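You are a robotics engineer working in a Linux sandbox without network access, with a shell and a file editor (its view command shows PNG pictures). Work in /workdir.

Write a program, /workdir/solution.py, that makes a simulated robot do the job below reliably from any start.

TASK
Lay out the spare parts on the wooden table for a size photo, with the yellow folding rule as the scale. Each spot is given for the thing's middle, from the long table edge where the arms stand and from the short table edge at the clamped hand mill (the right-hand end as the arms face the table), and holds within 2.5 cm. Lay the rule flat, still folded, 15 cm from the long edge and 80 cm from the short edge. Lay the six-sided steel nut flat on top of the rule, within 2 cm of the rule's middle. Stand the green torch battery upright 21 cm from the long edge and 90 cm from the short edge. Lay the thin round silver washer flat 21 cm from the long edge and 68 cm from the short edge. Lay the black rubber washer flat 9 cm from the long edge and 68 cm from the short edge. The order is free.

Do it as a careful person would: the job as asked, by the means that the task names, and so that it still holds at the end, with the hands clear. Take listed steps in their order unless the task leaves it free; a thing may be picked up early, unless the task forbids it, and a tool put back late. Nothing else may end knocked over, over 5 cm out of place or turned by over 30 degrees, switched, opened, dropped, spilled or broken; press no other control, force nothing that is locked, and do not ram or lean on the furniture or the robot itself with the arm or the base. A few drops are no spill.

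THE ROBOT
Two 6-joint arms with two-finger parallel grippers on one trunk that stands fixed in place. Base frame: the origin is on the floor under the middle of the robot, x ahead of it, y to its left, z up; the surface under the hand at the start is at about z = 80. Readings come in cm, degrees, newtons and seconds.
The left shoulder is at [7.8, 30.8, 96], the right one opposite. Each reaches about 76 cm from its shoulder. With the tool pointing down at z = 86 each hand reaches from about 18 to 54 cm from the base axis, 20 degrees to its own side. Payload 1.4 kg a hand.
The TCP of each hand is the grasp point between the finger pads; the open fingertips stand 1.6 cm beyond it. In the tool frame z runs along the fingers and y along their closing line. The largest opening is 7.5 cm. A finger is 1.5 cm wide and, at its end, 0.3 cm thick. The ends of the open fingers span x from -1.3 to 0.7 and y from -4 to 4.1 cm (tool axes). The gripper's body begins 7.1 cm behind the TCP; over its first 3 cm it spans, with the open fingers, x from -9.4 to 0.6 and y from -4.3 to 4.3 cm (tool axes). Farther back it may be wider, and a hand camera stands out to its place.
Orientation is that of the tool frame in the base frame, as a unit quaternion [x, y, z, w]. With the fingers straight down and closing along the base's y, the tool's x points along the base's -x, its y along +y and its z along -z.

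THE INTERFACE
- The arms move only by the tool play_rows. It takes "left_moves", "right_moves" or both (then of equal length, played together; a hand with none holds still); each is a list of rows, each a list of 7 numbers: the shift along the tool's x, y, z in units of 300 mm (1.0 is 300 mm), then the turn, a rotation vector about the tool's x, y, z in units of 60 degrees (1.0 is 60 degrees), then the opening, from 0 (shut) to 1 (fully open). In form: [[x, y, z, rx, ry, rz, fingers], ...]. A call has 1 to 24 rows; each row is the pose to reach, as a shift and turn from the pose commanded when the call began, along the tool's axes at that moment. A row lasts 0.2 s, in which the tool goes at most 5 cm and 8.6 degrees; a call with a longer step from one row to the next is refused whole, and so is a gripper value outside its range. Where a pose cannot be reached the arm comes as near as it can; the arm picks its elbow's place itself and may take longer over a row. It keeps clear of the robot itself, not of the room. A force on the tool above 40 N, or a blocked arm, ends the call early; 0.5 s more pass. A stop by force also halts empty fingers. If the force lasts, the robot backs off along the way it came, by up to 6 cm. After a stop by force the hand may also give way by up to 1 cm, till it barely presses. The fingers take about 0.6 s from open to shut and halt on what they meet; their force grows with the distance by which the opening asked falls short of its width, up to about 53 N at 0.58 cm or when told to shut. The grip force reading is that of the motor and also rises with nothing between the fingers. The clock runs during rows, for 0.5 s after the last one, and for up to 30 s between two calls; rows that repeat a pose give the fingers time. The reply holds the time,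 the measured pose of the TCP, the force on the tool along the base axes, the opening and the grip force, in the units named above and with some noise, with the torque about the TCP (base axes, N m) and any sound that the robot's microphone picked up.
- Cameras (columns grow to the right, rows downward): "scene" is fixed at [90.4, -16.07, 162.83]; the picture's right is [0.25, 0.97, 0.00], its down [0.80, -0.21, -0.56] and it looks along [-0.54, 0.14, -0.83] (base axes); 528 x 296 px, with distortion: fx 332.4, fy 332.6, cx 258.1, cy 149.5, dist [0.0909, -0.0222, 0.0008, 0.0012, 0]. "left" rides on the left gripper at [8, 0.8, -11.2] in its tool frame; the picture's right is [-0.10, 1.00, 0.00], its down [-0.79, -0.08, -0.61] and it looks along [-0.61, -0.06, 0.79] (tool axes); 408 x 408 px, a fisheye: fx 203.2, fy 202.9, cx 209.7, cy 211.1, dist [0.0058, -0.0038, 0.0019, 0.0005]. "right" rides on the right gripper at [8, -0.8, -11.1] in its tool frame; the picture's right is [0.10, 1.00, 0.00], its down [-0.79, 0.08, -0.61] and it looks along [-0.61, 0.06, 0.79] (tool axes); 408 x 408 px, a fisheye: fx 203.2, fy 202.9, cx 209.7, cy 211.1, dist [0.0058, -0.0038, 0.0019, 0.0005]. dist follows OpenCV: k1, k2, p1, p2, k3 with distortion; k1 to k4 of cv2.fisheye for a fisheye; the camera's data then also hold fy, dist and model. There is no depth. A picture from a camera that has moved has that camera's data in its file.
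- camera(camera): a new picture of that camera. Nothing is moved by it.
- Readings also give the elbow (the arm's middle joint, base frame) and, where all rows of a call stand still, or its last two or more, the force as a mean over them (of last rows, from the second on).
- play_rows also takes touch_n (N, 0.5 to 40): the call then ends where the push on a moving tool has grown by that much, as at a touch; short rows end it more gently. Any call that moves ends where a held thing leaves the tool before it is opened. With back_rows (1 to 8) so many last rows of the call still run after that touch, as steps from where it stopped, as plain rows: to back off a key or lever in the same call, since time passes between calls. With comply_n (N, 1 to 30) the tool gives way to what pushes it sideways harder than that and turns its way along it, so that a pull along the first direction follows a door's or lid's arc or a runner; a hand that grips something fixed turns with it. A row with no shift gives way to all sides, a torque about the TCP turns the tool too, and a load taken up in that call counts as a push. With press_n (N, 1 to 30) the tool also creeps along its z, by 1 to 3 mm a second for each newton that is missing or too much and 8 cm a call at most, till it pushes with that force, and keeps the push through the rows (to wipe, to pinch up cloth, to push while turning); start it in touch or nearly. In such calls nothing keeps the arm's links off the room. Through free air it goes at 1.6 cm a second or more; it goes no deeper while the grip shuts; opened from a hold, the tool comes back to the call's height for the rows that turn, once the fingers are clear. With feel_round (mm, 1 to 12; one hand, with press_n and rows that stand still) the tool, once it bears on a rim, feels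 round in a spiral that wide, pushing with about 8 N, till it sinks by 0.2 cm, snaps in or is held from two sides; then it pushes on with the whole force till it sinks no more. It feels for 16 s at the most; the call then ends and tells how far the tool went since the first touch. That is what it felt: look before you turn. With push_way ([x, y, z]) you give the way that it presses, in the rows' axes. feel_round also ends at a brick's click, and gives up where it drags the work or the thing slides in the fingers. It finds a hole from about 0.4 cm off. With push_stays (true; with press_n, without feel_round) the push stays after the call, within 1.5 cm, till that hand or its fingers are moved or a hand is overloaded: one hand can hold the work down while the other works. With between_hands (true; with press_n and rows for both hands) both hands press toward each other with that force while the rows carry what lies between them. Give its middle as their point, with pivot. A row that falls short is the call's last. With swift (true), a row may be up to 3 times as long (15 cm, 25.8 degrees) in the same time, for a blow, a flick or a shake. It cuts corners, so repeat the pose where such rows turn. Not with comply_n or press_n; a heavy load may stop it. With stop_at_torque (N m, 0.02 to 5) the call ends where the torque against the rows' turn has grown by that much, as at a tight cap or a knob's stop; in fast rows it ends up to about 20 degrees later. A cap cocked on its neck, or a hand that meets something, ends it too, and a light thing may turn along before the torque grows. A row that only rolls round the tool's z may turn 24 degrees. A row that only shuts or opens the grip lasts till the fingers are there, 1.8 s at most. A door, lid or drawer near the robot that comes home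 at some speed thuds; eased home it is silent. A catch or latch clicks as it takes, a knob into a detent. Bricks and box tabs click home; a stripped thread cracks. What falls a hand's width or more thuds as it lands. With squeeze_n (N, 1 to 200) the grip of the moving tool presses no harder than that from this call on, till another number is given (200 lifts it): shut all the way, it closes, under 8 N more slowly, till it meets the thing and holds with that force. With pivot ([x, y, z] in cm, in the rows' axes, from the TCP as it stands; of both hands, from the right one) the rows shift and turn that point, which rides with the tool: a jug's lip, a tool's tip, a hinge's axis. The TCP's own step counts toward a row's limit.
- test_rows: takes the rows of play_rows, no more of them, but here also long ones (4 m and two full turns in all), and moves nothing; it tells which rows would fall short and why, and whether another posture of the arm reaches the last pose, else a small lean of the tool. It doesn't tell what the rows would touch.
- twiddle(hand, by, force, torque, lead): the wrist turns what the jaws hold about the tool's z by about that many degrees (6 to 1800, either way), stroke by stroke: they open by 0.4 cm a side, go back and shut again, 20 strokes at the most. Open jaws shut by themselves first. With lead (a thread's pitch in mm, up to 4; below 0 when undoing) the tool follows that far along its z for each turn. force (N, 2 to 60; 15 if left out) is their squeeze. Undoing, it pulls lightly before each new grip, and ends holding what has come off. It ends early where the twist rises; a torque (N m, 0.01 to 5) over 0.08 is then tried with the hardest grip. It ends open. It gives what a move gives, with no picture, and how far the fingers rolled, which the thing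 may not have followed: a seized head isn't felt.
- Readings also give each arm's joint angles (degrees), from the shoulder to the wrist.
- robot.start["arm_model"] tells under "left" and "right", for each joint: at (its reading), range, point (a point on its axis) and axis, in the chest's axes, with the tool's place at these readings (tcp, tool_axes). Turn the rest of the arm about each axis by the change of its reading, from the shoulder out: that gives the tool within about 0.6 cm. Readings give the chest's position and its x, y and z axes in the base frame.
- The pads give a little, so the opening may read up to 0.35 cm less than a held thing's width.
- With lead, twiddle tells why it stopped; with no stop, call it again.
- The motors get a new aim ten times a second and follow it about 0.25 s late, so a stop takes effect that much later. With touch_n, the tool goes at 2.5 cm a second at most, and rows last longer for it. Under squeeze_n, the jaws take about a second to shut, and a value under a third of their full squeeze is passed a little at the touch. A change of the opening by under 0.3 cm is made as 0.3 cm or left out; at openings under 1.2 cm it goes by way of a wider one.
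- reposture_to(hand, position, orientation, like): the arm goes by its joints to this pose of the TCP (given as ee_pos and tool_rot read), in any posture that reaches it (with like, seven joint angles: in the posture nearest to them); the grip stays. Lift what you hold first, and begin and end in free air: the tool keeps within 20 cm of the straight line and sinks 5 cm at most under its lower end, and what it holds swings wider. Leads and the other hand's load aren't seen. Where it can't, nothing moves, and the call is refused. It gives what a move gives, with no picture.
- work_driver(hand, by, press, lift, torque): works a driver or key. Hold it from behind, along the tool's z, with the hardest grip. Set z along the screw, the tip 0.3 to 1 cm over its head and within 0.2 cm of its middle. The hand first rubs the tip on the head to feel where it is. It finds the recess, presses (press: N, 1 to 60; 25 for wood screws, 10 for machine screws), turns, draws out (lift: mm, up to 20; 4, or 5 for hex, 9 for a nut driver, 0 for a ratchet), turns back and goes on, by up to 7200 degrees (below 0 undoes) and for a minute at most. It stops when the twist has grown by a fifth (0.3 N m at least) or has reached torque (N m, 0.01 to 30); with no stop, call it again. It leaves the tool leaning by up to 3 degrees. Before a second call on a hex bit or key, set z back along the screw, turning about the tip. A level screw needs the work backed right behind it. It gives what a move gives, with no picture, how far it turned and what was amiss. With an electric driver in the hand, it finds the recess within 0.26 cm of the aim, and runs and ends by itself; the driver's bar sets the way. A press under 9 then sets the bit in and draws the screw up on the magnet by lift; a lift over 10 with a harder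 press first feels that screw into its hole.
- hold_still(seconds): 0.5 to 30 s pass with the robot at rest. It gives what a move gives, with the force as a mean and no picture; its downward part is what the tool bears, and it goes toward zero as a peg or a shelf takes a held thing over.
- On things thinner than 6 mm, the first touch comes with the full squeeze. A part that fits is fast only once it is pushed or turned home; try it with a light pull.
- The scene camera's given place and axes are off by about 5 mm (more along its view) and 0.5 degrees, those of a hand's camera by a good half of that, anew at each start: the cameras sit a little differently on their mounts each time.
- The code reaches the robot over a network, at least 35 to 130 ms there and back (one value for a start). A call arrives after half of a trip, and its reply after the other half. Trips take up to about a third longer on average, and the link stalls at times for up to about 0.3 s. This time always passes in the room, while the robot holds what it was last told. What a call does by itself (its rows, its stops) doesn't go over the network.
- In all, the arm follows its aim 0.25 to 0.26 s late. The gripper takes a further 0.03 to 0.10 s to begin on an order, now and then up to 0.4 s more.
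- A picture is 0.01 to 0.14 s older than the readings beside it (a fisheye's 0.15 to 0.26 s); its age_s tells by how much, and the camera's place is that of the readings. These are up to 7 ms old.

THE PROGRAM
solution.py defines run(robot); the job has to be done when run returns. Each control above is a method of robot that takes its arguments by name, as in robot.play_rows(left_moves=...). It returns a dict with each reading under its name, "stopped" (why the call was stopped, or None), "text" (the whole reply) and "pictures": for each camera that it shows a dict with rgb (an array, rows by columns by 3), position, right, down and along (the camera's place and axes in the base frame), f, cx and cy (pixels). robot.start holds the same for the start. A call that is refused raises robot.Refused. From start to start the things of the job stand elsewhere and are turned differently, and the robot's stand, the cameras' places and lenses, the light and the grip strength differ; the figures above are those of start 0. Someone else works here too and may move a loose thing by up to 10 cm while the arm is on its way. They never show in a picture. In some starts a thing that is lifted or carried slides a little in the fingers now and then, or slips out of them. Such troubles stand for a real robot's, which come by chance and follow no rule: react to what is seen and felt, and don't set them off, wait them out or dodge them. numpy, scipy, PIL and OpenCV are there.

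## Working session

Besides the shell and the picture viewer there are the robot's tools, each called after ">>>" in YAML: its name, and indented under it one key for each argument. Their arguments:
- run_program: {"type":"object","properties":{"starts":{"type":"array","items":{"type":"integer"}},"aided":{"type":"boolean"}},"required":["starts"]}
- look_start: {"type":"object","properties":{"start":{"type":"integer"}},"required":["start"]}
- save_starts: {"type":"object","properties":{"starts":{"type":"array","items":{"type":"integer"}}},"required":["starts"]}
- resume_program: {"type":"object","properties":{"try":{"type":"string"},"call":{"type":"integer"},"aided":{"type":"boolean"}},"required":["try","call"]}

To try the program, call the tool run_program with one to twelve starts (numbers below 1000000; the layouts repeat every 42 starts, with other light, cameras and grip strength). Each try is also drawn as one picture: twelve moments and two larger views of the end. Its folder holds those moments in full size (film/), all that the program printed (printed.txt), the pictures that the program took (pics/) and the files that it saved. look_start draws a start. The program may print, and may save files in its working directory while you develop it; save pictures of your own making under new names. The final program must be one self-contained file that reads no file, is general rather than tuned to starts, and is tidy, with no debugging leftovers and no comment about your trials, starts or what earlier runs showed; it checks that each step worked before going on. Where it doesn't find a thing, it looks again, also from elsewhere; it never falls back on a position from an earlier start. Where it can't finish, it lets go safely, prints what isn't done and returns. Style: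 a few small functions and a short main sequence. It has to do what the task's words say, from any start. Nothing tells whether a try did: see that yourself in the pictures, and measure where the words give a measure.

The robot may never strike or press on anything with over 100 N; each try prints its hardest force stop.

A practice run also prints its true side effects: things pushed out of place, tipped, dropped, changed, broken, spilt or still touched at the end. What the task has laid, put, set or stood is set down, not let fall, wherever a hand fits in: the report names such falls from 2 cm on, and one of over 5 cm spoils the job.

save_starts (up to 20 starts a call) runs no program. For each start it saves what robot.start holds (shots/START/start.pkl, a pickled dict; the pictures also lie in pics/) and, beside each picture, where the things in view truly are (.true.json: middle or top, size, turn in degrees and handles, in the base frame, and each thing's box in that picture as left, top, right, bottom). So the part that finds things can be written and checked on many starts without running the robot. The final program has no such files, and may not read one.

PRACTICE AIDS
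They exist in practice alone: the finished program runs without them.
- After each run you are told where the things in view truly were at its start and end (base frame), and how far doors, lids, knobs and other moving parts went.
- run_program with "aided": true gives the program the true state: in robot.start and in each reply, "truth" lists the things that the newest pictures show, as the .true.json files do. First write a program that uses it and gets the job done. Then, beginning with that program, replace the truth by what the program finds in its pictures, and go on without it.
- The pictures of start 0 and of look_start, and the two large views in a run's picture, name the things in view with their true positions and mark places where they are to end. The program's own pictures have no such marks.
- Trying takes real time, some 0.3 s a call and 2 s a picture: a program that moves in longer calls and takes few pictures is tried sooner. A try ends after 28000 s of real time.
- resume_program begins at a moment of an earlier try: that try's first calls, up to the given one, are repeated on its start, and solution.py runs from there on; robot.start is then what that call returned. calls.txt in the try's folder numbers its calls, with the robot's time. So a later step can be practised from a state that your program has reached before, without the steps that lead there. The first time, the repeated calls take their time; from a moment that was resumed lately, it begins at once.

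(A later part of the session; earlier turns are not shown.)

```bash
cd /workdir; ls; wc -l src/*; cat dev/final.sh; cat dev/build.sh; cat src/10_geom.py src/20_calib.py
```

```text
__pycache__
dev
pics
runs
shots
solution.py
src
start0
v
  113 src/10_geom.py
  196 src/20_calib.py
  159 src/30_arm.py
  299 src/40_see.py
  156 src/50_table.py
  189 src/60_plan.py
  170 src/70_act.py
 1282 total
cd /workdir; cat src/*.py | grep -v '^ *note(' > solution.py
cd /workdir; cat src/*.py dev/hooks.py > solution.py
"""Lays out a rule, a nut, a battery and two washers on the table for a size photo.

The hand cameras do all the seeing. A survey of the table first calibrates both arms (from
the table's edge, the wood grain and the fingertips) and measures the two edges. Each thing
is then looked at closely, pinched, carried low, set down and checked. Units: cm, degrees.
"""
from dataclasses import dataclass, replace
from itertools import combinations, product

import cv2
import numpy as np
from scipy import ndimage
from scipy.optimize import least_squares
from scipy.spatial.transform import Rotation

TOP = 80.0                              # height of the table top
UP = np.array([0.0, 0.0, 1.0])
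JOINTS = [0, 1, 3, 4, 5, 6]             # the six real joints among the seven readings
TIP_CORNER = np.array([.62, .2, 1.6])   # a finger's near corner: tool x, y past the pad, z
WOOD = np.array([200.0, 145.0, 100.0])  # pictures are balanced so that the table has this colour
HAND_ROW = 275                          # below this row a hand camera sees its own gripper


# ---------------------------------------------------------------- geometry

def rot(vector):
    """Rotation matrix of a rotation vector in degrees."""
    return cv2.Rodrigues(np.radians(np.asarray(vector, float)))[0]


def rot_vector(matrix):
    return Rotation.from_matrix(matrix).as_rotvec(degrees=True)


def tool_axes(yaw, lean):
    """Fingers down, turned by yaw, their tips leaning outward by lean."""
    return rot([0, 0, yaw]) @ rot([0, -lean, 0]) @ np.diag([-1.0, 1.0, -1.0])


def heading(yaw):
    return np.array([np.cos(np.radians(yaw)), np.sin(np.radians(yaw))])


def wrap(angle, period):
    return (angle + period / 2) % period - period / 2


def chain(axes, points, angles):
    """Rigid motions (R, t) of the links when the joints turn by these angles."""
    R, t, links = np.eye(3), np.zeros(3), []
    for axis, point, angle in zip(axes, points, angles):
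        Q = rot(axis * angle)
        R, t = R @ Q, t + R @ (point - Q @ point)
        links.append((R, t))
    return links


def balanced(rgb):
    """The picture without its colour cast: its warmest large part gets the hue of the wood."""
    pixels = rgb[:HAND_ROW:3, ::3].reshape(-1, 3) + 1.0
    bright = pixels[pixels.max(1) >= np.percentile(pixels.max(1), 50)]
    warmth = bright[:, 0] / bright[:, 2]
    gain = WOOD / np.median(bright[warmth >= np.percentile(warmth, 60)], 0)
    return (rgb * gain / gain[1]).astype(np.float32)


class View:
    """A hand camera's picture. R and c are its best known pose, R0 and c0 the pose as read."""

    def __init__(self, picture, arm):
        self.rgb, self.side, self.opening = balanced(picture["rgb"]), arm.side, arm.opening
        self.focal = np.array([picture["f"], picture["fy"]])
        self.middle = np.array([picture["cx"], picture["cy"]])
        self.dist = np.r_[np.asarray(picture["dist"])[::-1], 1.0]
        axes = np.array([picture["right"], picture["down"], picture["along"]]).T
        self.R0, self.c0 = Rotation.from_matrix(axes).as_matrix(), np.array(picture["position"])
        self.R, self.c = self.R0, self.c0
        self.tcp0, self.tool0 = arm.read_pos, arm.read_rot
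        self.joints, self.calibration = arm.kinematics(arm.angles)[2:], arm.calibration

    def pixels(self, local):
        """Pixels of points in the camera's own axes."""
        r = np.hypot(local[..., 0], local[..., 1]) + 1e-9
        angle = np.arctan2(r, local[..., 2])
        scale = angle * np.polyval(self.dist, angle ** 2) / r
        return local[..., :2] * scale[..., None] * self.focal + self.middle

    def rays(self, pixels):
        """Unit rays, in the camera's own axes, through pixels."""
        xy = (pixels - self.middle) / self.focal
        r = np.linalg.norm(xy, axis=-1, keepdims=True) + 1e-9
        angle = r
        for _ in range(4):
            angle = r / np.polyval(self.dist, angle ** 2)
        return np.concatenate([xy * np.sin(angle) / r, np.cos(angle)], -1)

    def local(self, points):
        return (np.asarray(points, float) - self.c) @ self.R

    def project(self, points):
        return self.pixels(self.local(points))

    def plan(self, image, xs, ys, z=TOP):
        """The image as seen from straight above: rows along x, columns along y."""
        x, y = np.meshgrid(xs, ys, indexing="ij")
        uv = self.project(np.dstack([x, y, np.full_like(x, z)])).astype(np.float32)
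        return cv2.remap(image, uv[..., 0], uv[..., 1], cv2.INTER_LINEAR)


def on_table(rays, origins, z=TOP):
    """Where rays (base axes) meet a level plane, as x and y."""
    return (origins + rays * ((z - origins[..., 2]) / rays[..., 2])[..., None])[..., :2]


# ---------------------------------------------------------------- calibration

# An arm's error: six joint offsets, a shift, and the camera's turn and shift on its mount.
ERROR_SPREAD = np.array([1.5, .5, .5, 4, 3, 3, 3, 3, 3, .4, .4, .4, .3, .3, .3])
VIEW_SPREAD = np.array([.2, .2, .2, .07, .07, .07])     # what that leaves in a single picture
GRAIN_CELL = 0.2


def arm_motion(error, joints):
    """Rigid motion from the hand as read to the hand as it truly is."""
    R, t = chain(*joints, error[:6])[-1]
    return R, t + error[6:9]


def camera_pose(view, error, extra=np.zeros(6)):
    R, t = arm_motion(error, view.joints)
    return (rot(extra[:3]) @ R @ view.R0 @ rot(error[9:12]),
            R @ (view.c0 + view.tool0 @ error[12:15]) + t + extra[3:])


def wood_mask(rgb):
    r, g, b = np.moveaxis(cv2.GaussianBlur(rgb, (0, 0), 0.8) + 4, 2, 0)
    red, yellow = np.log(r / g), np.log(g / b)
    return (red > .18) & (red < .6) & (yellow > .08) & (yellow < 1.9 * red) & (r > 70)


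def fingertip_rays(view):
    """(ray, place in the tool frame) of each fingertip that stands out against the table."""
    found, zoom, half = [], 4, 16
    for sign in (-1, 1):
        corner = (TIP_CORNER + [0, view.opening / 2, 0]) * [1, sign, 1]
        u, v = view.pixels((view.tcp0 + view.tool0 @ corner - view.c0) @ view.R0)
        crop = np.array([[1 / zoom, 0, u - half], [0, 1 / zoom, v - half]])
        red = cv2.warpAffine(view.rgb[..., 0], crop, (2 * half * zoom,) * 2,
                             flags=cv2.INTER_CUBIC | cv2.WARP_INVERSE_MAP).astype(float)
        dark, bright = np.percentile(red, [2, 50])
        labels = ndimage.label(red < (dark + bright) / 2)[0]
        stems = labels[-1][labels[-1] > 0]
        if bright > dark + 60 and len(stems):
            cells = np.argwhere(labels == np.bincount(stems).argmax())
            row, col = cells[cells[:, 0] <= cells[0, 0] + 1].mean(0)
            if row > zoom:
                found.append((view.rays(crop @ [col, row, 1]), corner))
    return found


def edge_points(view, axis, across, along):
    """Points where the table top begins, on scan lines that run along +x (axis 0) or +y (1)."""
    # The long edge shows as a dark band; beyond the short one there is only paler floor.
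    contrast = view.rgb @ ([1.0, 0, 0] if axis == 0 else [1.5, 0, -1.5])
    image = np.dstack([contrast, wood_mask(view.rgb), view.rgb.max(2) > 12])
    grids = (across, along) if axis == 0 else (along, across)
    lines = np.moveaxis(view.plan(image.astype(np.float32), *grids), axis, 1)
    step, points = across[1] - across[0], []
    near = int(0.7 / step)
    for line, place in zip(lines, along):
        slope = ndimage.gaussian_filter1d(line[:, 0], 0.15 / step, order=1)
        wood = np.roll(ndimage.uniform_filter1d(line[:, 1], near), -near)
        seen = ndimage.minimum_filter1d(line[:, 2], 2 * near)
        score = (slope * (wood > .8) * (seen > .9))[near:-2 * near]
        i = near + score.argmax()
        if score.max() > 25 * step and slope[i] >= max(slope[i - 1], slope[i + 1]):
            a, b, c = slope[i - 1:i + 2]
            at = across[i] + step * (a - c) / (2 * (a - 2 * b + c) - 1e-9)
            points.append([at, place, TOP] if axis == 0 else [place, at, TOP])
    return np.array(points).reshape(-1, 3)


def straight(points, axis, band=0.6):
    """The largest share of the points that lie on one line, nearly square to the axis."""
    best = np.zeros(len(points), bool)
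    for a, b in combinations(points, 2):
        slope = (b - a)[axis] / (b - a)[1 - axis]
        near = abs((points - a)[:, axis] - slope * (points - a)[:, 1 - axis]) < band / 2
        if abs(slope) < 0.2 and near.sum() > best.sum():
            best = near
    return points[best]


def grain(view, xs, ys):
    """The wood's fine pattern seen from above, and where it is seen sharply enough."""
    wood = cv2.erode(wood_mask(view.rgb).astype(np.float32), np.ones((9, 9)))
    shade = view.plan(np.log(view.rgb.mean(2) + 10), xs, ys)
    height = view.c[2] - TOP
    far = (xs[:, None] - view.c[0]) ** 2 + (ys - view.c[1]) ** 2 + height ** 2
    good = np.float32((view.plan(wood, xs, ys) > .99) & (far < 0.4 * height * view.focal[0]))
    fine, coarse = (cv2.GaussianBlur(shade * good, (0, 0), s)
                    / (cv2.GaussianBlur(good, (0, 0), s) + 1e-4) for s in (0.8, 3))
    return np.clip(fine - coarse, -.03, .03) * good, good


def match_grain(first, second, reach):
    """(cell in the first, cell in the second, weight matrix) of the patches that agree."""
    (a, good_a), (b, good_b), r, h, w = first, second, int(reach / GRAIN_CELL), 12, 20
    for i in range(h + r, a.shape[0] - h - r, 18):
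        for j in range(w + r, a.shape[1] - w - r, 30):
            patch = np.s_[i - h:i + h, j - w:j + w]
            if min(good_a[patch].mean(), good_b[patch].mean()) < .85:
                continue
            fit = cv2.matchTemplate(b[i - h - r:i + h + r, j - w - r:j + w + r], a[patch],
                                    cv2.TM_CCOEFF_NORMED)
            u, v = np.unravel_index(fit.argmax(), fit.shape)
            if fit[u, v] < .5 or min(u, v) == 0 or max(u, v) == 2 * r:
                continue
            k = fit[u - 1:u + 2, v - 1:v + 2]
            twist = (k[0, 2] + k[2, 0] - k[0, 0] - k[2, 2]) / 4
            bend = np.array([[2 * k[1, 1] - k[0, 1] - k[2, 1], twist],
                             [twist, 2 * k[1, 1] - k[1, 0] - k[1, 2]]])
            if np.linalg.eigvalsh(bend)[0] > 1e-3:
                rest = np.linalg.solve(bend, [k[2, 1] - k[0, 1], k[1, 2] - k[1, 0]]) / 2
                yield ((i, j), rest + [i + u - r, j + v - r],
                       np.linalg.cholesky(bend / (1.02 - k[1, 1])).T * 5 / GRAIN_CELL)


class Calibration:
    """Both arms' errors and the table's long edge, fitted to a set of pictures."""

    def __init__(self):
        self.error = {"left": np.zeros(15), "right": np.zeros(15)}
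        self.edge_x, self.views = None, []

    def correct(self, view):
        view.R, view.c = camera_pose(view, self.error[view.side])
        return view

    def fit(self, views):
        self.views = [self.correct(view) for view in views]
        self.solve(self.edge_rays(4.5), [])
        for reach in (1.6, 3.2, 1.6, 0.8):      # the wide pass ties one arm to the other
            self.solve(self.edge_rays(2.5), self.grain_rays(reach))

    def edge_rays(self, reach):
        found = []
        for i, view in enumerate(self.views):
            points = edge_points(view, 0, self.edge_x + np.arange(-reach, reach + .7, .05),
                                 view.c[1] + np.arange(-30, 31, 3.0))
            points = straight(points, 0)
            if len(points) >= 6:
                found += [(i, ray / np.linalg.norm(ray)) for ray in view.local(points)]
        return found

    def grain_rays(self, reach):
        xs = self.edge_x + np.arange(1.0, 33, GRAIN_CELL)
        ys = np.arange(-65.0, 60, GRAIN_CELL)
        grains, found = [grain(view, xs, ys) for view in self.views], []
        for i, j in combinations(range(len(self.views)), 2):
            for *cells, weight in match_grain(grains[i], grains[j], reach):
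                a, b = (np.r_[np.multiply(cell, GRAIN_CELL) + [xs[0], ys[0]], TOP] for cell in cells)
                found.append((i, j, self.views[i].local(a), self.views[j].local(b), weight))
        note("  grain", reach, len(found), sum(self.views[m[0]].side != self.views[m[1]].side for m in found))
        return found

    def solve(self, edges, matches):
        views = self.views
        tips = [(view, ray, corner) for view in views for ray, corner in fingertip_rays(view)]
        edges, matches = ([np.array(column) for column in zip(*rows)] for rows in (edges, matches))

        def unpack(x):
            error = {"left": x[:15], "right": x[15:30]}
            poses = [camera_pose(view, error[view.side], extra)
                     for view, extra in zip(views, x[31:].reshape(-1, 6))]
            return error, np.array([p[0] for p in poses]), np.array([p[1] for p in poses])

        def residuals(x):
            error, R, c = unpack(x)
            seen = [np.zeros(0)]
            if edges:
                i, ray = edges
                normal = np.cross([0, 1, 0], [x[30], 0, TOP] - c[i])
                seen.append(np.einsum("nij,nj,ni->n", R[i], ray, normal)
                            / np.linalg.norm(normal, axis=1) / 0.003)
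            if matches:
                i, j, ray_i, ray_j, weight = matches
                gap = (on_table(np.einsum("nij,nj->ni", R[i], ray_i), c[i])
                       - on_table(np.einsum("nij,nj->ni", R[j], ray_j), c[j]))
                seen.append(np.einsum("nij,nj->ni", weight, gap).ravel())
            turns = {side: rot(e[9:12]) for side, e in error.items()}
            for view, ray, corner in tips:
                tip = view.tcp0 - view.c0 + view.tool0 @ (corner - error[view.side][12:15])
                tip = tip @ view.R0 @ turns[view.side]
                seen.append((tip / np.linalg.norm(tip) - ray) / 0.003)
            seen = np.concatenate(seen)
            moved = [place - view.c0 + (turn @ view.R0.T - np.eye(3)) @ (view.tcp0 - view.c0)
                     for view, turn, place in zip(views, R, c)]
            return np.r_[np.sign(seen) * 2 * np.sqrt(np.log1p((seen / 2) ** 2)),
                         x[:30] / np.tile(ERROR_SPREAD, 2), np.ravel(moved) / 2,
                         (x[31:].reshape(-1, 6) / VIEW_SPREAD).ravel()]

        start = np.r_[self.error["left"], self.error["right"], self.edge_x, np.zeros(6 * len(views))]
        x = least_squares(residuals, start, max_nfev=25, ftol=1e-3).x
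        self.error, R, c = unpack(x)
        self.edge_x = x[30]
        for view, turn, place in zip(views, R, c):
            view.R, view.c = turn, place
```

```bash
cd /workdir; cat src/30_arm.py src/40_see.py
```

```text
# ---------------------------------------------------------------- arms

TRAVEL_Z = TOP + 11     # the tool's height at which an empty hand clears all the things
FRICTION = np.array([.2, .65, .6, .3, .2, .25])     # by how much each joint trails its aim


class Arm:
    """One arm. Poses given and returned are true poses, as far as the calibration knows."""

    def __init__(self, robot, side, calibration, both):
        self.robot, self.side, self.calibration, self.both = robot, side, calibration, both
        model = robot.start["arm_model"][side]
        chest, axes = np.array(robot.start["chest position"]), np.array(robot.start["chest axes"])
        self.rest, self.limits = np.array(model["at"])[JOINTS], np.array(model["range"])[JOINTS]
        self.points = np.array(model["point"])[JOINTS] @ axes + chest
        self.axes = np.array(model["axis"])[JOINTS] @ axes
        self.axes /= np.linalg.norm(self.axes, axis=1, keepdims=True)
        self.rest_pos = np.array(model["tcp"]) @ axes + chest
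        self.rest_rot = Rotation.from_matrix((np.array(model["tool_axes"]) @ axes).T).as_matrix()
        self.base = self.points[0, :2]
        self.read(robot.start)
        self.aim_pos, self.aim_rot = self.read_pos, self.read_rot
        self.fingers, self.anchored = 1.0, False

    def read(self, reply):
        self.read_pos = np.array(reply[f"{self.side}_ee_pos"])
        self.read_rot = Rotation.from_quat(reply[f"{self.side}_tool_rot"]).as_matrix()
        self.angles = np.array(reply[f"{self.side}_joint angles"])[JOINTS]
        self.opening = reply[f"{self.side}_opening"]

    def kinematics(self, angles):
        """Tool position and axes, and the joints' axes and points, at these joint angles."""
        links = chain(self.axes, self.points, angles - self.rest)
        R, t = links[-1]
        return (R @ self.rest_pos + t, R @ self.rest_rot,
                np.array([R @ a for (R, _), a in zip(links, self.axes)]),
                np.array([R @ p + t for (R, t), p in zip(links, self.points)]))

    def solve(self, pos, axes):
        """Joint readings at which the tool truly has this pose, or None if there are none."""
        error = self.calibration.error[self.side]
        angles = np.array([0.0, 35, 70, 60, 90, 0])
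        for _ in range(40):
            at, turn, joint_axes, points = self.kinematics(angles + error[:6])
            miss = np.r_[pos - error[6:9] - at, 20 * np.radians(rot_vector(axes @ turn.T))]
            if np.linalg.norm(miss) < 0.01:
                return angles
            jacobian = np.r_[np.cross(joint_axes, at - points).T, 20 * joint_axes.T]
            step = np.degrees(np.linalg.solve(jacobian.T @ jacobian + np.eye(6), jacobian.T @ miss))
            angles = np.clip(angles + step * min(1, 25 / abs(step).max()), *self.limits.T)
        return None

    def reaches(self, pos, axes):
        """True if the pose is reached with the elbow bent and room left in every joint."""
        angles = self.solve(np.asarray(pos, float), axes)
        return (angles is not None and angles[2] > 36
                and (angles > self.limits[:, 0] + 2).all() and (angles < self.limits[:, 1] - 2).all())

    def pose(self):
        R, t = arm_motion(self.calibration.error[self.side], self.kinematics(self.angles)[2:])
        return R @ self.read_pos + t, R @ self.read_rot

    def play(self, rows, opening=None, **options):
        """Plays rows; returns why it was stopped, or None. A stop resets both arms' aims."""
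        if opening is not None:
            self.fingers = float(np.clip(opening / 7.5, 0, 1))
        rows = [[*map(float, row), self.fingers] for row in rows]
        reply = self.robot.play_rows(**{f"{self.side}_moves": rows}, **options)
        for arm in self.both.values():
            arm.read(reply)
            if reply["stopped"]:
                arm.aim_pos, arm.aim_rot, arm.anchored = arm.read_pos, arm.read_rot, False
        return reply["stopped"]

    def anchor(self):
        """Rows count from the commanded pose, which can't be read: this sets it to a known one."""
        self.aim_pos, self.aim_rot, self.anchored = self.read_pos, self.read_rot, True
        self.read(self.robot.reposture_to(
            hand=self.side, position=self.aim_pos.tolist(), like=np.insert(self.angles, 2, 0).tolist(),
            orientation=Rotation.from_matrix(self.aim_rot).as_quat().tolist()))

    def glide(self, start, end, speed, opening=None):
        """Takes the aim along a straight line between two poses, as the readings have them."""
        first, last = (np.r_[self.aim_rot.T @ (pos - self.aim_pos), rot_vector(self.aim_rot.T @ axes)]
                       for pos, axes in (start, end))
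        shift, turn = np.linalg.norm((last - first).reshape(2, 3), axis=1)
        count = int(np.clip(max(shift / (.2 * speed), turn / 7) + 2, 3, 24))
        rows = np.linspace(first, last, count) / np.repeat([30, 60], 3)
        before, (self.aim_pos, self.aim_rot) = (self.aim_pos, self.aim_rot), end
        try:
            return self.play(rows, opening)
        except self.robot.Refused as refusal:
            self.aim_pos, self.aim_rot = before
            return str(refusal)

    def move(self, pos, axes, opening=None, speed=15.0):
        """Goes straight to a pose, each joint's aim leading it by what its friction holds back."""
        angles = self.solve(np.asarray(pos, float), axes)
        if angles is None:
            return "out of reach"
        lead = FRICTION * np.clip((angles - self.angles) / .4, -1, 1)
        start, end = (self.kinematics(at + lead)[:2] for at in (self.angles, angles))
        return self.glide(start, end, speed, opening)

    def grip(self, opening, **options):
        self.play(np.zeros((2, 6)), opening, **options)

    def ease(self):
        """Aims at where the hand is, so that it neither presses nor creeps any farther."""
        self.glide((self.aim_pos, self.aim_rot), (self.read_pos, self.read_rot), 15)

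    def rise(self, z):
        pos, axes = self.pose()
        return self.move(self.within_reach(np.r_[pos[:2], max(z, pos[2])], axes), axes, speed=6)

    def within_reach(self, pos, axes):
        """The position, drawn toward the middle of the arm's range as far as need be."""
        middle = np.r_[self.base + 30 * heading(self.bearing(pos)), min(pos[2], TRAVEL_Z)]
        for nearer in np.linspace(pos, middle, 25):
            if self.reaches(nearer, axes):
                return nearer
        return np.array(pos, float)

    def travel(self, pos, axes, opening=None):
        """Goes to a pose with an empty hand: up, across above the things, and down."""
        here, turned = self.pose()
        pos, steps = self.within_reach(pos, axes), []
        if np.linalg.norm((pos - here)[:2]) > 3 or np.linalg.norm(rot_vector(axes @ turned.T)) > 20:
            if here[2] < TRAVEL_Z - 1.5:
                steps.append((self.within_reach(np.r_[here[:2], TRAVEL_Z], turned), turned))
            if pos[2] < TRAVEL_Z - 1.5:
                steps.append((self.within_reach(np.r_[pos[:2], TRAVEL_Z], axes), axes, opening, 22))
        for step in steps + [(pos, axes, opening, 22 if pos[2] > TRAVEL_Z - 1.5 else 10)]:
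            if not self.anchored and self.pose()[0][2] > TRAVEL_Z - 1.5:
                self.anchor()
            stopped = self.move(*step)
            if stopped:
                raise Trouble(f"the {self.side} hand didn't get to {step[0].round()}: {stopped}")

    def park(self):
        side = 1 if self.side == "left" else -1
        pos = np.array([self.base[0] + 22, self.base[1] + 4 * side, TOP + 20])
        if np.linalg.norm(self.pose()[0] - pos) > 4:
            self.travel(pos, tool_axes(0, 0))

    def look(self):
        """A picture, taken once the arm has come to rest."""
        self.read(self.robot.hold_still(seconds=.5))
        picture = self.robot.camera(camera=self.side)["pictures"][self.side]
        return self.calibration.correct(View(picture, self))

    def bearing(self, xy):
        return np.degrees(np.arctan2(*(np.asarray(xy)[:2] - self.base)[::-1]))


class Trouble(Exception):
    """A step that didn't work out."""


# ---------------------------------------------------------------- seeing the things

@dataclass(frozen=True)
class Kind:
    """What a thing looks like, how it is handled and where it goes."""
    name: str
    colour: str             # the key of its mask in Sight.masks
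    width: float            # across the fingers
    height: float
    spot: tuple             # from the long edge, from the short edge
    tips: float = 0.0       # height of the fingertips while they hold it
    squeeze: float = 20.0   # newtons with which it is carried
    play: float = 1.5       # how much wider than it the fingers open
    length: float = 0.0     # of the straight part, if it is long
    hole: float = 0.0
    period: float = 0.0     # the turn from one even grip to the next; 0 if it is round


RULE = Kind("folding rule", "yellow", 1.6, 1.65, (15, 80), 0.0, 40, length=22.1, period=180)
NUT = Kind("steel nut", "grey", 1.75, 0.8, (15, 80), 0.3, 15, hole=0.7, period=30)
BATTERY = Kind("battery", "green", 3.2, 6.1, (21, 90), 2.2, 40, play=2.2)
STEEL = Kind("silver washer", "grey", 2.4, 0.25, (21, 68), 0.0, 8, hole=0.95)
RUBBER = Kind("rubber washer", "grey", 1.8, 0.4, (9, 68), 0.0, 4, hole=0.7)
KINDS = (RUBBER, STEEL, RULE, BATTERY, NUT)
RINGS = (RUBBER, STEEL, NUT)
GREEN_BAND = (0.45, 3.6)                # where the battery is green
FINGER = np.array([[.7, 0, 1.7], [.7, .4, 1.7], [-.9, 0, 1.7], [.7, 1.3, -3], [.7, 3, -7],
                   [.7, 0, -7], [-8, 0, -7], [-8, 3, -7]])


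@dataclass
class Place:
    """Where a thing was seen: the middle of its underside, its turn, and how well it fitted."""
    xy: np.ndarray
    yaw: float = 0.0
    z: float = TOP
    score: float = 0.0
    spread: float = 0.0     # how far the rule's legs have fanned out


def off_axis(kind, place, points):
    """Level distance of points from a thing's middle, or from its middle line if it is long."""
    offset, along = np.asarray(points)[..., :2] - place.xy, heading(place.yaw)
    half = max(kind.length / 2 - .4, 0)
    return np.linalg.norm(offset - np.clip(offset @ along, -half, half)[..., None] * along, axis=-1)


def polygon(corners, count):
    """Points along the sides of a polygon, short of its corners, and their outward normals."""
    share = np.linspace(.15, .85, count)[:, None]
    sides = [(a, b - a) for a, b in zip(corners, np.roll(corners, -1, 0))]
    return (np.concatenate([a + share * d for a, d in sides]),
            np.concatenate([[np.array([d[1], -d[0]]) / np.hypot(*d)] * count for _, d in sides]))


def footprint(kind, width):
    """A thing's outline from above at yaw 0, where two of the nut's flats face along y."""
    if kind.length:
        return polygon(np.array([[1, -1], [1, 1], [-1, 1], [-1, -1]]) * [kind.length, width] / 2, 9)
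    if kind.period:
        return polygon(heading(np.arange(0, 360, 60)).T * width / np.sqrt(3), 4)
    normals = heading(np.arange(0, 360, 15)).T
    return normals * width / 2, normals


def edges_of(kind, place, eye):
    """Points on the thing's edges that show from the eye, and the edges' directions there."""
    turn, middle = rot([0, 0, place.yaw]), np.r_[place.xy, place.z]

    def rim(width, z):
        points, normals = (np.c_[a, np.zeros(len(a))] @ turn.T for a in footprint(kind, width))
        points = points + middle + z * UP
        facing = np.sum(normals * (eye - points), 1) / np.linalg.norm(eye - points, axis=1)
        return points, np.cross(UP, normals), facing

    if kind is BATTERY:
        rims = [(p[f > .1], d[f > .1]) for p, d, f in (rim(kind.width, z) for z in GREEN_BAND)]
        aside = np.cross(UP, eye - middle)
        aside *= kind.width / 2 / np.linalg.norm(aside)
        heights = np.linspace(*GREEN_BAND, 9)[1:-1, None] * UP
        rims += [(middle + heights + s * aside, [UP] * len(heights)) for s in (-1, 1)]
    else:
        (top, along, facing), (foot, _, _) = rim(kind.width, kind.height), rim(kind.width, 0)
        if kind is RULE:
            rims = [(np.where(facing[:, None] > 0, foot, top), along)]
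        else:
            rims = [(top, along), (foot[facing > .1][::2], along[facing > .1][::2]),
                    tuple(a[::2] for a in rim(kind.hole, kind.height)[:2])]
    return tuple(np.concatenate(part) for part in zip(*rims))


class Sight:
    """Finds the things in one picture."""

    def __init__(self, view):
        self.view, self.clear, self.ring_fits = view, self.clear_part(view), None
        self.brink = view.calibration.edge_x + .5       # from here on there surely is table
        rgb = cv2.GaussianBlur(view.rgb, (0, 0), 0.6)
        wood = wood_mask(view.rgb) & self.clear
        gain = WOOD / np.median(rgb[wood], 0) if wood.sum() > 500 else np.ones(3)
        logs = np.log(rgb * gain + 12).astype(np.float32)
        r, g, b = np.moveaxis(logs, 2, 0)
        self.shade, self.warmth, self.lime = g - np.log(WOOD[1] + 12), r - b, 2 * g - r - b
        self.masks = {"yellow": (self.lime > .2) & (abs(r - g - .15) < .17) & (self.shade > -.8),
                      "green": (self.lime > .22) & (r - g < .1) & (g - b < .62) & (self.shade < -.5)}
        self.features = {"yellow": self.lime[..., None] / .55, "green": self.lime[..., None] / .4,
                         "grey": np.dstack([self.shade / .8, self.warmth / .4]).astype(np.float32)}

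    @staticmethod
    def clear_part(view):
        """The part of the picture that is inside the lens's circle and not hidden by the hand."""
        def seen(points):
            local = (view.tcp0 + np.asarray(points) @ view.tool0.T - view.c0) @ view.R0
            return view.pixels(local).round().astype(np.int32)

        mask = np.zeros(view.rgb.shape[:2], np.uint8)
        cv2.circle(mask, tuple(view.middle.round().astype(int).tolist()), 228, 1, -1)
        mask[HAND_ROW:] = 0
        for sign in (-1, 1):
            hull = cv2.convexHull(seen((FINGER + [0, view.opening / 2, 0]) * [1, sign, 1]))
            cv2.fillConvexPoly(mask, hull, 0)
        return cv2.erode(mask, np.ones((7, 7)), borderValue=0) > 0

    def sample(self, image, uv):
        flat = uv.reshape(-1, uv.shape[-2], 2).astype(np.float32)
        values = cv2.remap(image.astype(np.float32, copy=False), flat, None, cv2.INTER_LINEAR)
        return values.reshape(*uv.shape[:-1], -1)

    def shows(self, points):
        return self.sample(self.clear, self.view.project(np.atleast_2d(points)))[..., 0] > .5

    def scores(self, kind, place, shifts):
        """How well the thing's edges fit the picture at each of these shifts of a place."""
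        points, along = edges_of(kind, place, self.view.c)
        tangent = self.view.project(points + .01 * along) - self.view.project(points)
        normal = tangent[:, ::-1] * [1, -1] / np.linalg.norm(tangent, axis=1, keepdims=True)
        uv = self.view.project(points + np.c_[shifts, np.zeros(len(shifts))][:, None])
        feature = self.features[kind.colour]
        step = self.sample(feature, uv + 1.3 * normal) - self.sample(feature, uv - 1.3 * normal)
        clear = self.sample(self.clear, uv)[..., 0]
        strength = np.sqrt(np.linalg.norm(step, axis=-1) + .05) - np.sqrt(.05)
        return (strength * clear).sum(1) / np.maximum(clear.sum(1), .6 * len(points))

    def fit(self, kind, guess, reach=0.8):
        """The best-fitting place near a guess."""
        best = Place(np.array(guess.xy, float), guess.yaw, guess.z, -1.0)
        turns = {RULE: np.arange(-4, 4.1, 1), NUT: np.arange(-30, 30, 10)}.get(kind, [0])
        for step, count, scale in ((.1, int(reach / .1), 1), (.03, 4, .25)):
            ticks = np.arange(-count, count + 1) * step
            shifts = np.dstack(np.meshgrid(ticks, ticks)).reshape(-1, 2)
            around = best
            for turn in turns:
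                trial = Place(around.xy, around.yaw + turn * scale, guess.z)
                scores = self.scores(kind, trial, shifts)
                if scores.max() > best.score:
                    best = Place(trial.xy + shifts[scores.argmax()], trial.yaw, guess.z, scores.max())
        return best

    def blobs(self, colour, z):
        """For each patch of this colour, its pixels cast onto the level z (x, y)."""
        labels = ndimage.label(self.masks[colour] & self.clear)[0]
        for number, box in enumerate(ndimage.find_objects(labels), 1):
            cells = np.argwhere(labels[box] == number) + [box[0].start, box[1].start]
            rays = self.view.rays(cells[:, ::-1].astype(float)) @ self.view.R.T
            steep = rays[:, 2] < -.3
            if 12 <= len(cells) < 30000 and steep.mean() > .9:
                yield on_table(rays[steep], self.view.c, z)

    def around(self, image, place, radius, height):
        """The image's values on a level circle about a place, where it is seen over the table."""
        circle = place.xy + radius * heading(np.arange(0, 360, 15)).T
        points = np.c_[circle, np.full(len(circle), place.z + height)]
        counts = self.shows(points) & ((circle[:, 0] > self.brink) | (radius < 1))
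        return self.sample(image, self.view.project(points))[counts]

    def spots(self, zone):
        """Middles of the small colourless spots that differ from the wood or rule round them."""
        cell, (x, y, z) = .15, self.view.c - TOP * UP
        xs, ys = (np.arange(v - 2.2 * z, v + 2.2 * z, cell) for v in (x, y))
        plan = self.view.plan(np.dstack([self.features["grey"], self.clear]), xs, ys, TOP + .5)
        face, fine = (cv2.GaussianBlur(plan, (0, 0), size / cell) for size in (.45, .2))
        fine[xs < self.brink] = 0
        steps = (1.9 / cell * heading(np.arange(0, 360, 45)).T).round().astype(int)
        beside = np.array([np.roll(fine, step, (0, 1)) for step in steps])
        hidden = 9 * (beside[..., 2] < .5)
        odd = np.sort(np.linalg.norm((beside - face)[..., :2], axis=-1) + hidden, 0)[1]
        odd *= (face[..., 1] < 1.3) & (face[..., 2] > .8) & (np.sort(beside[..., 1] + hidden, 0)[1] > .6)
        odd[xs < self.brink + .2] = 0
        peaks = np.argwhere((odd > .4) & (odd == ndimage.maximum_filter(odd, int(2 / cell))))
        return [xy for xy in np.c_[xs[peaks[:, 0]], ys[peaks[:, 1]]] if zone(xy)]

    def ring_at(self, xy, z=TOP, known=False):
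        """Fits the three rings near a point. A score over 0 says that it looks like that kind,
        lying flat; less is asked of its colours where a ring is known to be."""
        fits = {kind: self.fit(kind, Place(xy, 0, z), .7) for kind in RINGS}
        larger = (fits[STEEL].score - max(fits[RUBBER].score, fits[NUT].score)) / .08
        kind = STEEL if larger > 0 else max((RUBBER, NUT), key=lambda k: fits[k].score)
        best = fits[kind]
        hole, face, beside = (
            self.around(self.features["grey"], best, radius, kind.height * share) for radius, share
            in ((.1, 1), ((kind.width + kind.hole) / 4, 1), (kind.width / 2 + .7, .5)))
        if min(len(hole), len(face)) < 12 or len(beside) < 10:
            return None
        shade, warmth = tone = np.median(face, 0)
        pierced = (np.linalg.norm(hole.mean(0) - tone) - .05) / .4
        stands_out = (np.percentile(np.linalg.norm(beside - tone, axis=1), 20) - .6) / .3
        on_wood = (np.percentile(beside[:, 1], 10) - .65) / .3
        ring = min((best.score - .5) / .15, (1.5 - warmth) / .4, pierced, stands_out, on_wood)
        metal = max((shade + .45) / .25, (fits[NUT].score - fits[RUBBER].score + .035) / .06)
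        note(keep=(self, ((best.score - .5) / .15, (1.5 - warmth) / .4, pierced, stands_out, on_wood, larger, (shade + .45) / .25, (fits[NUT].score - fits[RUBBER].score + .035) / .06)))
        likely = {STEEL: larger, RUBBER: min(-larger, known - metal),
                  NUT: min(-larger, known + metal, pierced - known)}
        return {k: replace(fits[k], score=np.clip(min(ring + .6 * known, likely[k]), -2, 2))
                for k in RINGS}

    def rings(self, zone, rule):
        """The fits of ring_at for each spot, whether on the table or on the rule."""
        if self.ring_fits is None:
            self.ring_fits = []
            for xy in self.spots(zone):
                high = on_table(np.r_[xy, TOP + .5] - self.view.c, self.view.c, TOP + RULE.height + .7)
                on_rule = self.off_rule(high, rule) < .9
                self.ring_fits.append(self.ring_at(high, TOP + RULE.height) if on_rule else self.ring_at(xy))
        return [fits for fits in self.ring_fits if fits]

    def off_rule(self, xy, rule):
        """A point's distance from the rule's middle line, as this picture shows the rule."""
        if rule is None:
            return np.inf
        if off_axis(RULE, rule, xy) < 3:
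            fit = self.fit(RULE, rule, 1.2)
            rule = fit if fit.score > .3 else rule
        return off_axis(RULE, rule, xy)

    def spread(self, rule):
        """By how much the yellow is wider than a folded rule would look here; 0 if hardly."""
        along, across = (np.r_[heading(rule.yaw + turn), 0] for turn in (0, 90))
        middles = np.r_[rule.xy, TOP + RULE.height / 2] + np.arange(-10, 10, .2)[:, None] * along
        offsets = np.arange(-6, 6, .05)
        uv = self.view.project(middles[:, None] + offsets[:, None] * across)
        labels = ndimage.label(self.sample(self.masks["yellow"], uv)[..., 0] > .5)[0]
        yellow = np.isin(labels, labels[:, abs(offsets) < .3]) & (labels > 0)
        clear = (self.sample(self.clear, uv)[:, abs(offsets) < 2, 0] > .5).all(1)
        rays = self.view.c - middles
        folded = RULE.width + RULE.height * abs(rays @ across) / rays[:, 2]
        excess = [np.ptp(offsets[row]) - width for row, width, middle, shown
                  in zip(yellow, folded, middles, clear)
                  if shown and row.any() and self.sharpness(middle[:2]) > .02]
        return np.sort(excess)[-12] if np.sum(np.array(excess) > .7) >= 12 else 0.0

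    def rule_through(self, points, last):
        """The rule of which these yellow points are a part, or None. The hand or the nut may hide
        some of it; if both its ends are hidden, they are taken to be where they last were."""
        middle = points.mean(0)
        axes = np.linalg.eigh(np.cov(points.T))[1]
        width, length = np.ptp(np.percentile((points - middle) @ axes, [.5, 99.5], 0), axis=0)
        if not (width < .6 * length and 5 < length < RULE.length + 5):
            return None
        line = middle + np.arange(-28, 28, .1)[:, None] * axes[:, 1]
        band = line[:, None] + np.linspace(-.4, .4, 21)[:, None] * width * axes[:, 0]
        uv = self.view.project(np.dstack([band, np.full(band.shape[:2], TOP + 1)]))
        yellow = (self.sample(self.masks["yellow"] & self.clear, uv)[..., 0] > .5).any(1)
        bare = (self.sample(self.clear, uv)[..., 0] > .5).all(1) & ~yellow
        covered, missing = (ndimage.uniform_filter1d(a * 1.0, int(RULE.length * 10)) for a in (yellow, bare))
        i = np.argmax(covered - missing - 1e-3 * np.linalg.norm(line - (last.xy if last else middle), axis=1))
        rough = Place(line[i], np.degrees(np.arctan2(axes[1, 1], axes[0, 1])))
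        rule = self.fit(RULE, rough, 1.2)
        score = min((rule.score - .35) / .15, (covered[i] - .35) / .1, (.3 - missing[i]) / .1)
        rough.spread = self.spread(rough)
        if rough.spread > 2.5 and last and np.linalg.norm(rough.xy - last.xy) < 8:
            return replace(rough, score=min(.5, (covered[i] - .6) / .1))
        return replace(rule, score=score, spread=self.spread(rule))

    def rules(self, zone, last):
        parts = [points for points in self.blobs("yellow", TOP + 1) if zone(points.mean(0))]
        return filter(None, (self.rule_through(points, last) for points in parts))

    def batteries(self, zone):
        for points in self.blobs("green", TOP + np.mean(GREEN_BAND)):
            middle = points.mean(0)
            away = (middle - self.view.c[:2]) / np.linalg.norm(middle - self.view.c[:2])
            if zone(middle) and 1 < np.linalg.norm(points - middle, axis=1).max() < 6:
                battery = self.fit(BATTERY, Place(middle + 1.2 * away), 1.2)
                yield replace(battery, score=(battery.score - .25) / .15)

    def candidates(self, kind, zone, rule=None):
        """Places in the zone at which this kind may be; a score over 0 says that it looks so."""
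        def near(xy):
            return zone(xy) and self.sharpness(xy) > .012

        if kind in RINGS:
            return [fits[kind] for fits in self.rings(near, rule)]
        return list(self.rules(near, rule) if kind is RULE else self.batteries(near))

    def sharpness(self, xy):
        """Radians of view per centimetre of table, in the worse direction."""
        height = self.view.c[2] - TOP
        return height / (np.sum((xy - self.view.c[:2]) ** 2) + height ** 2)
```

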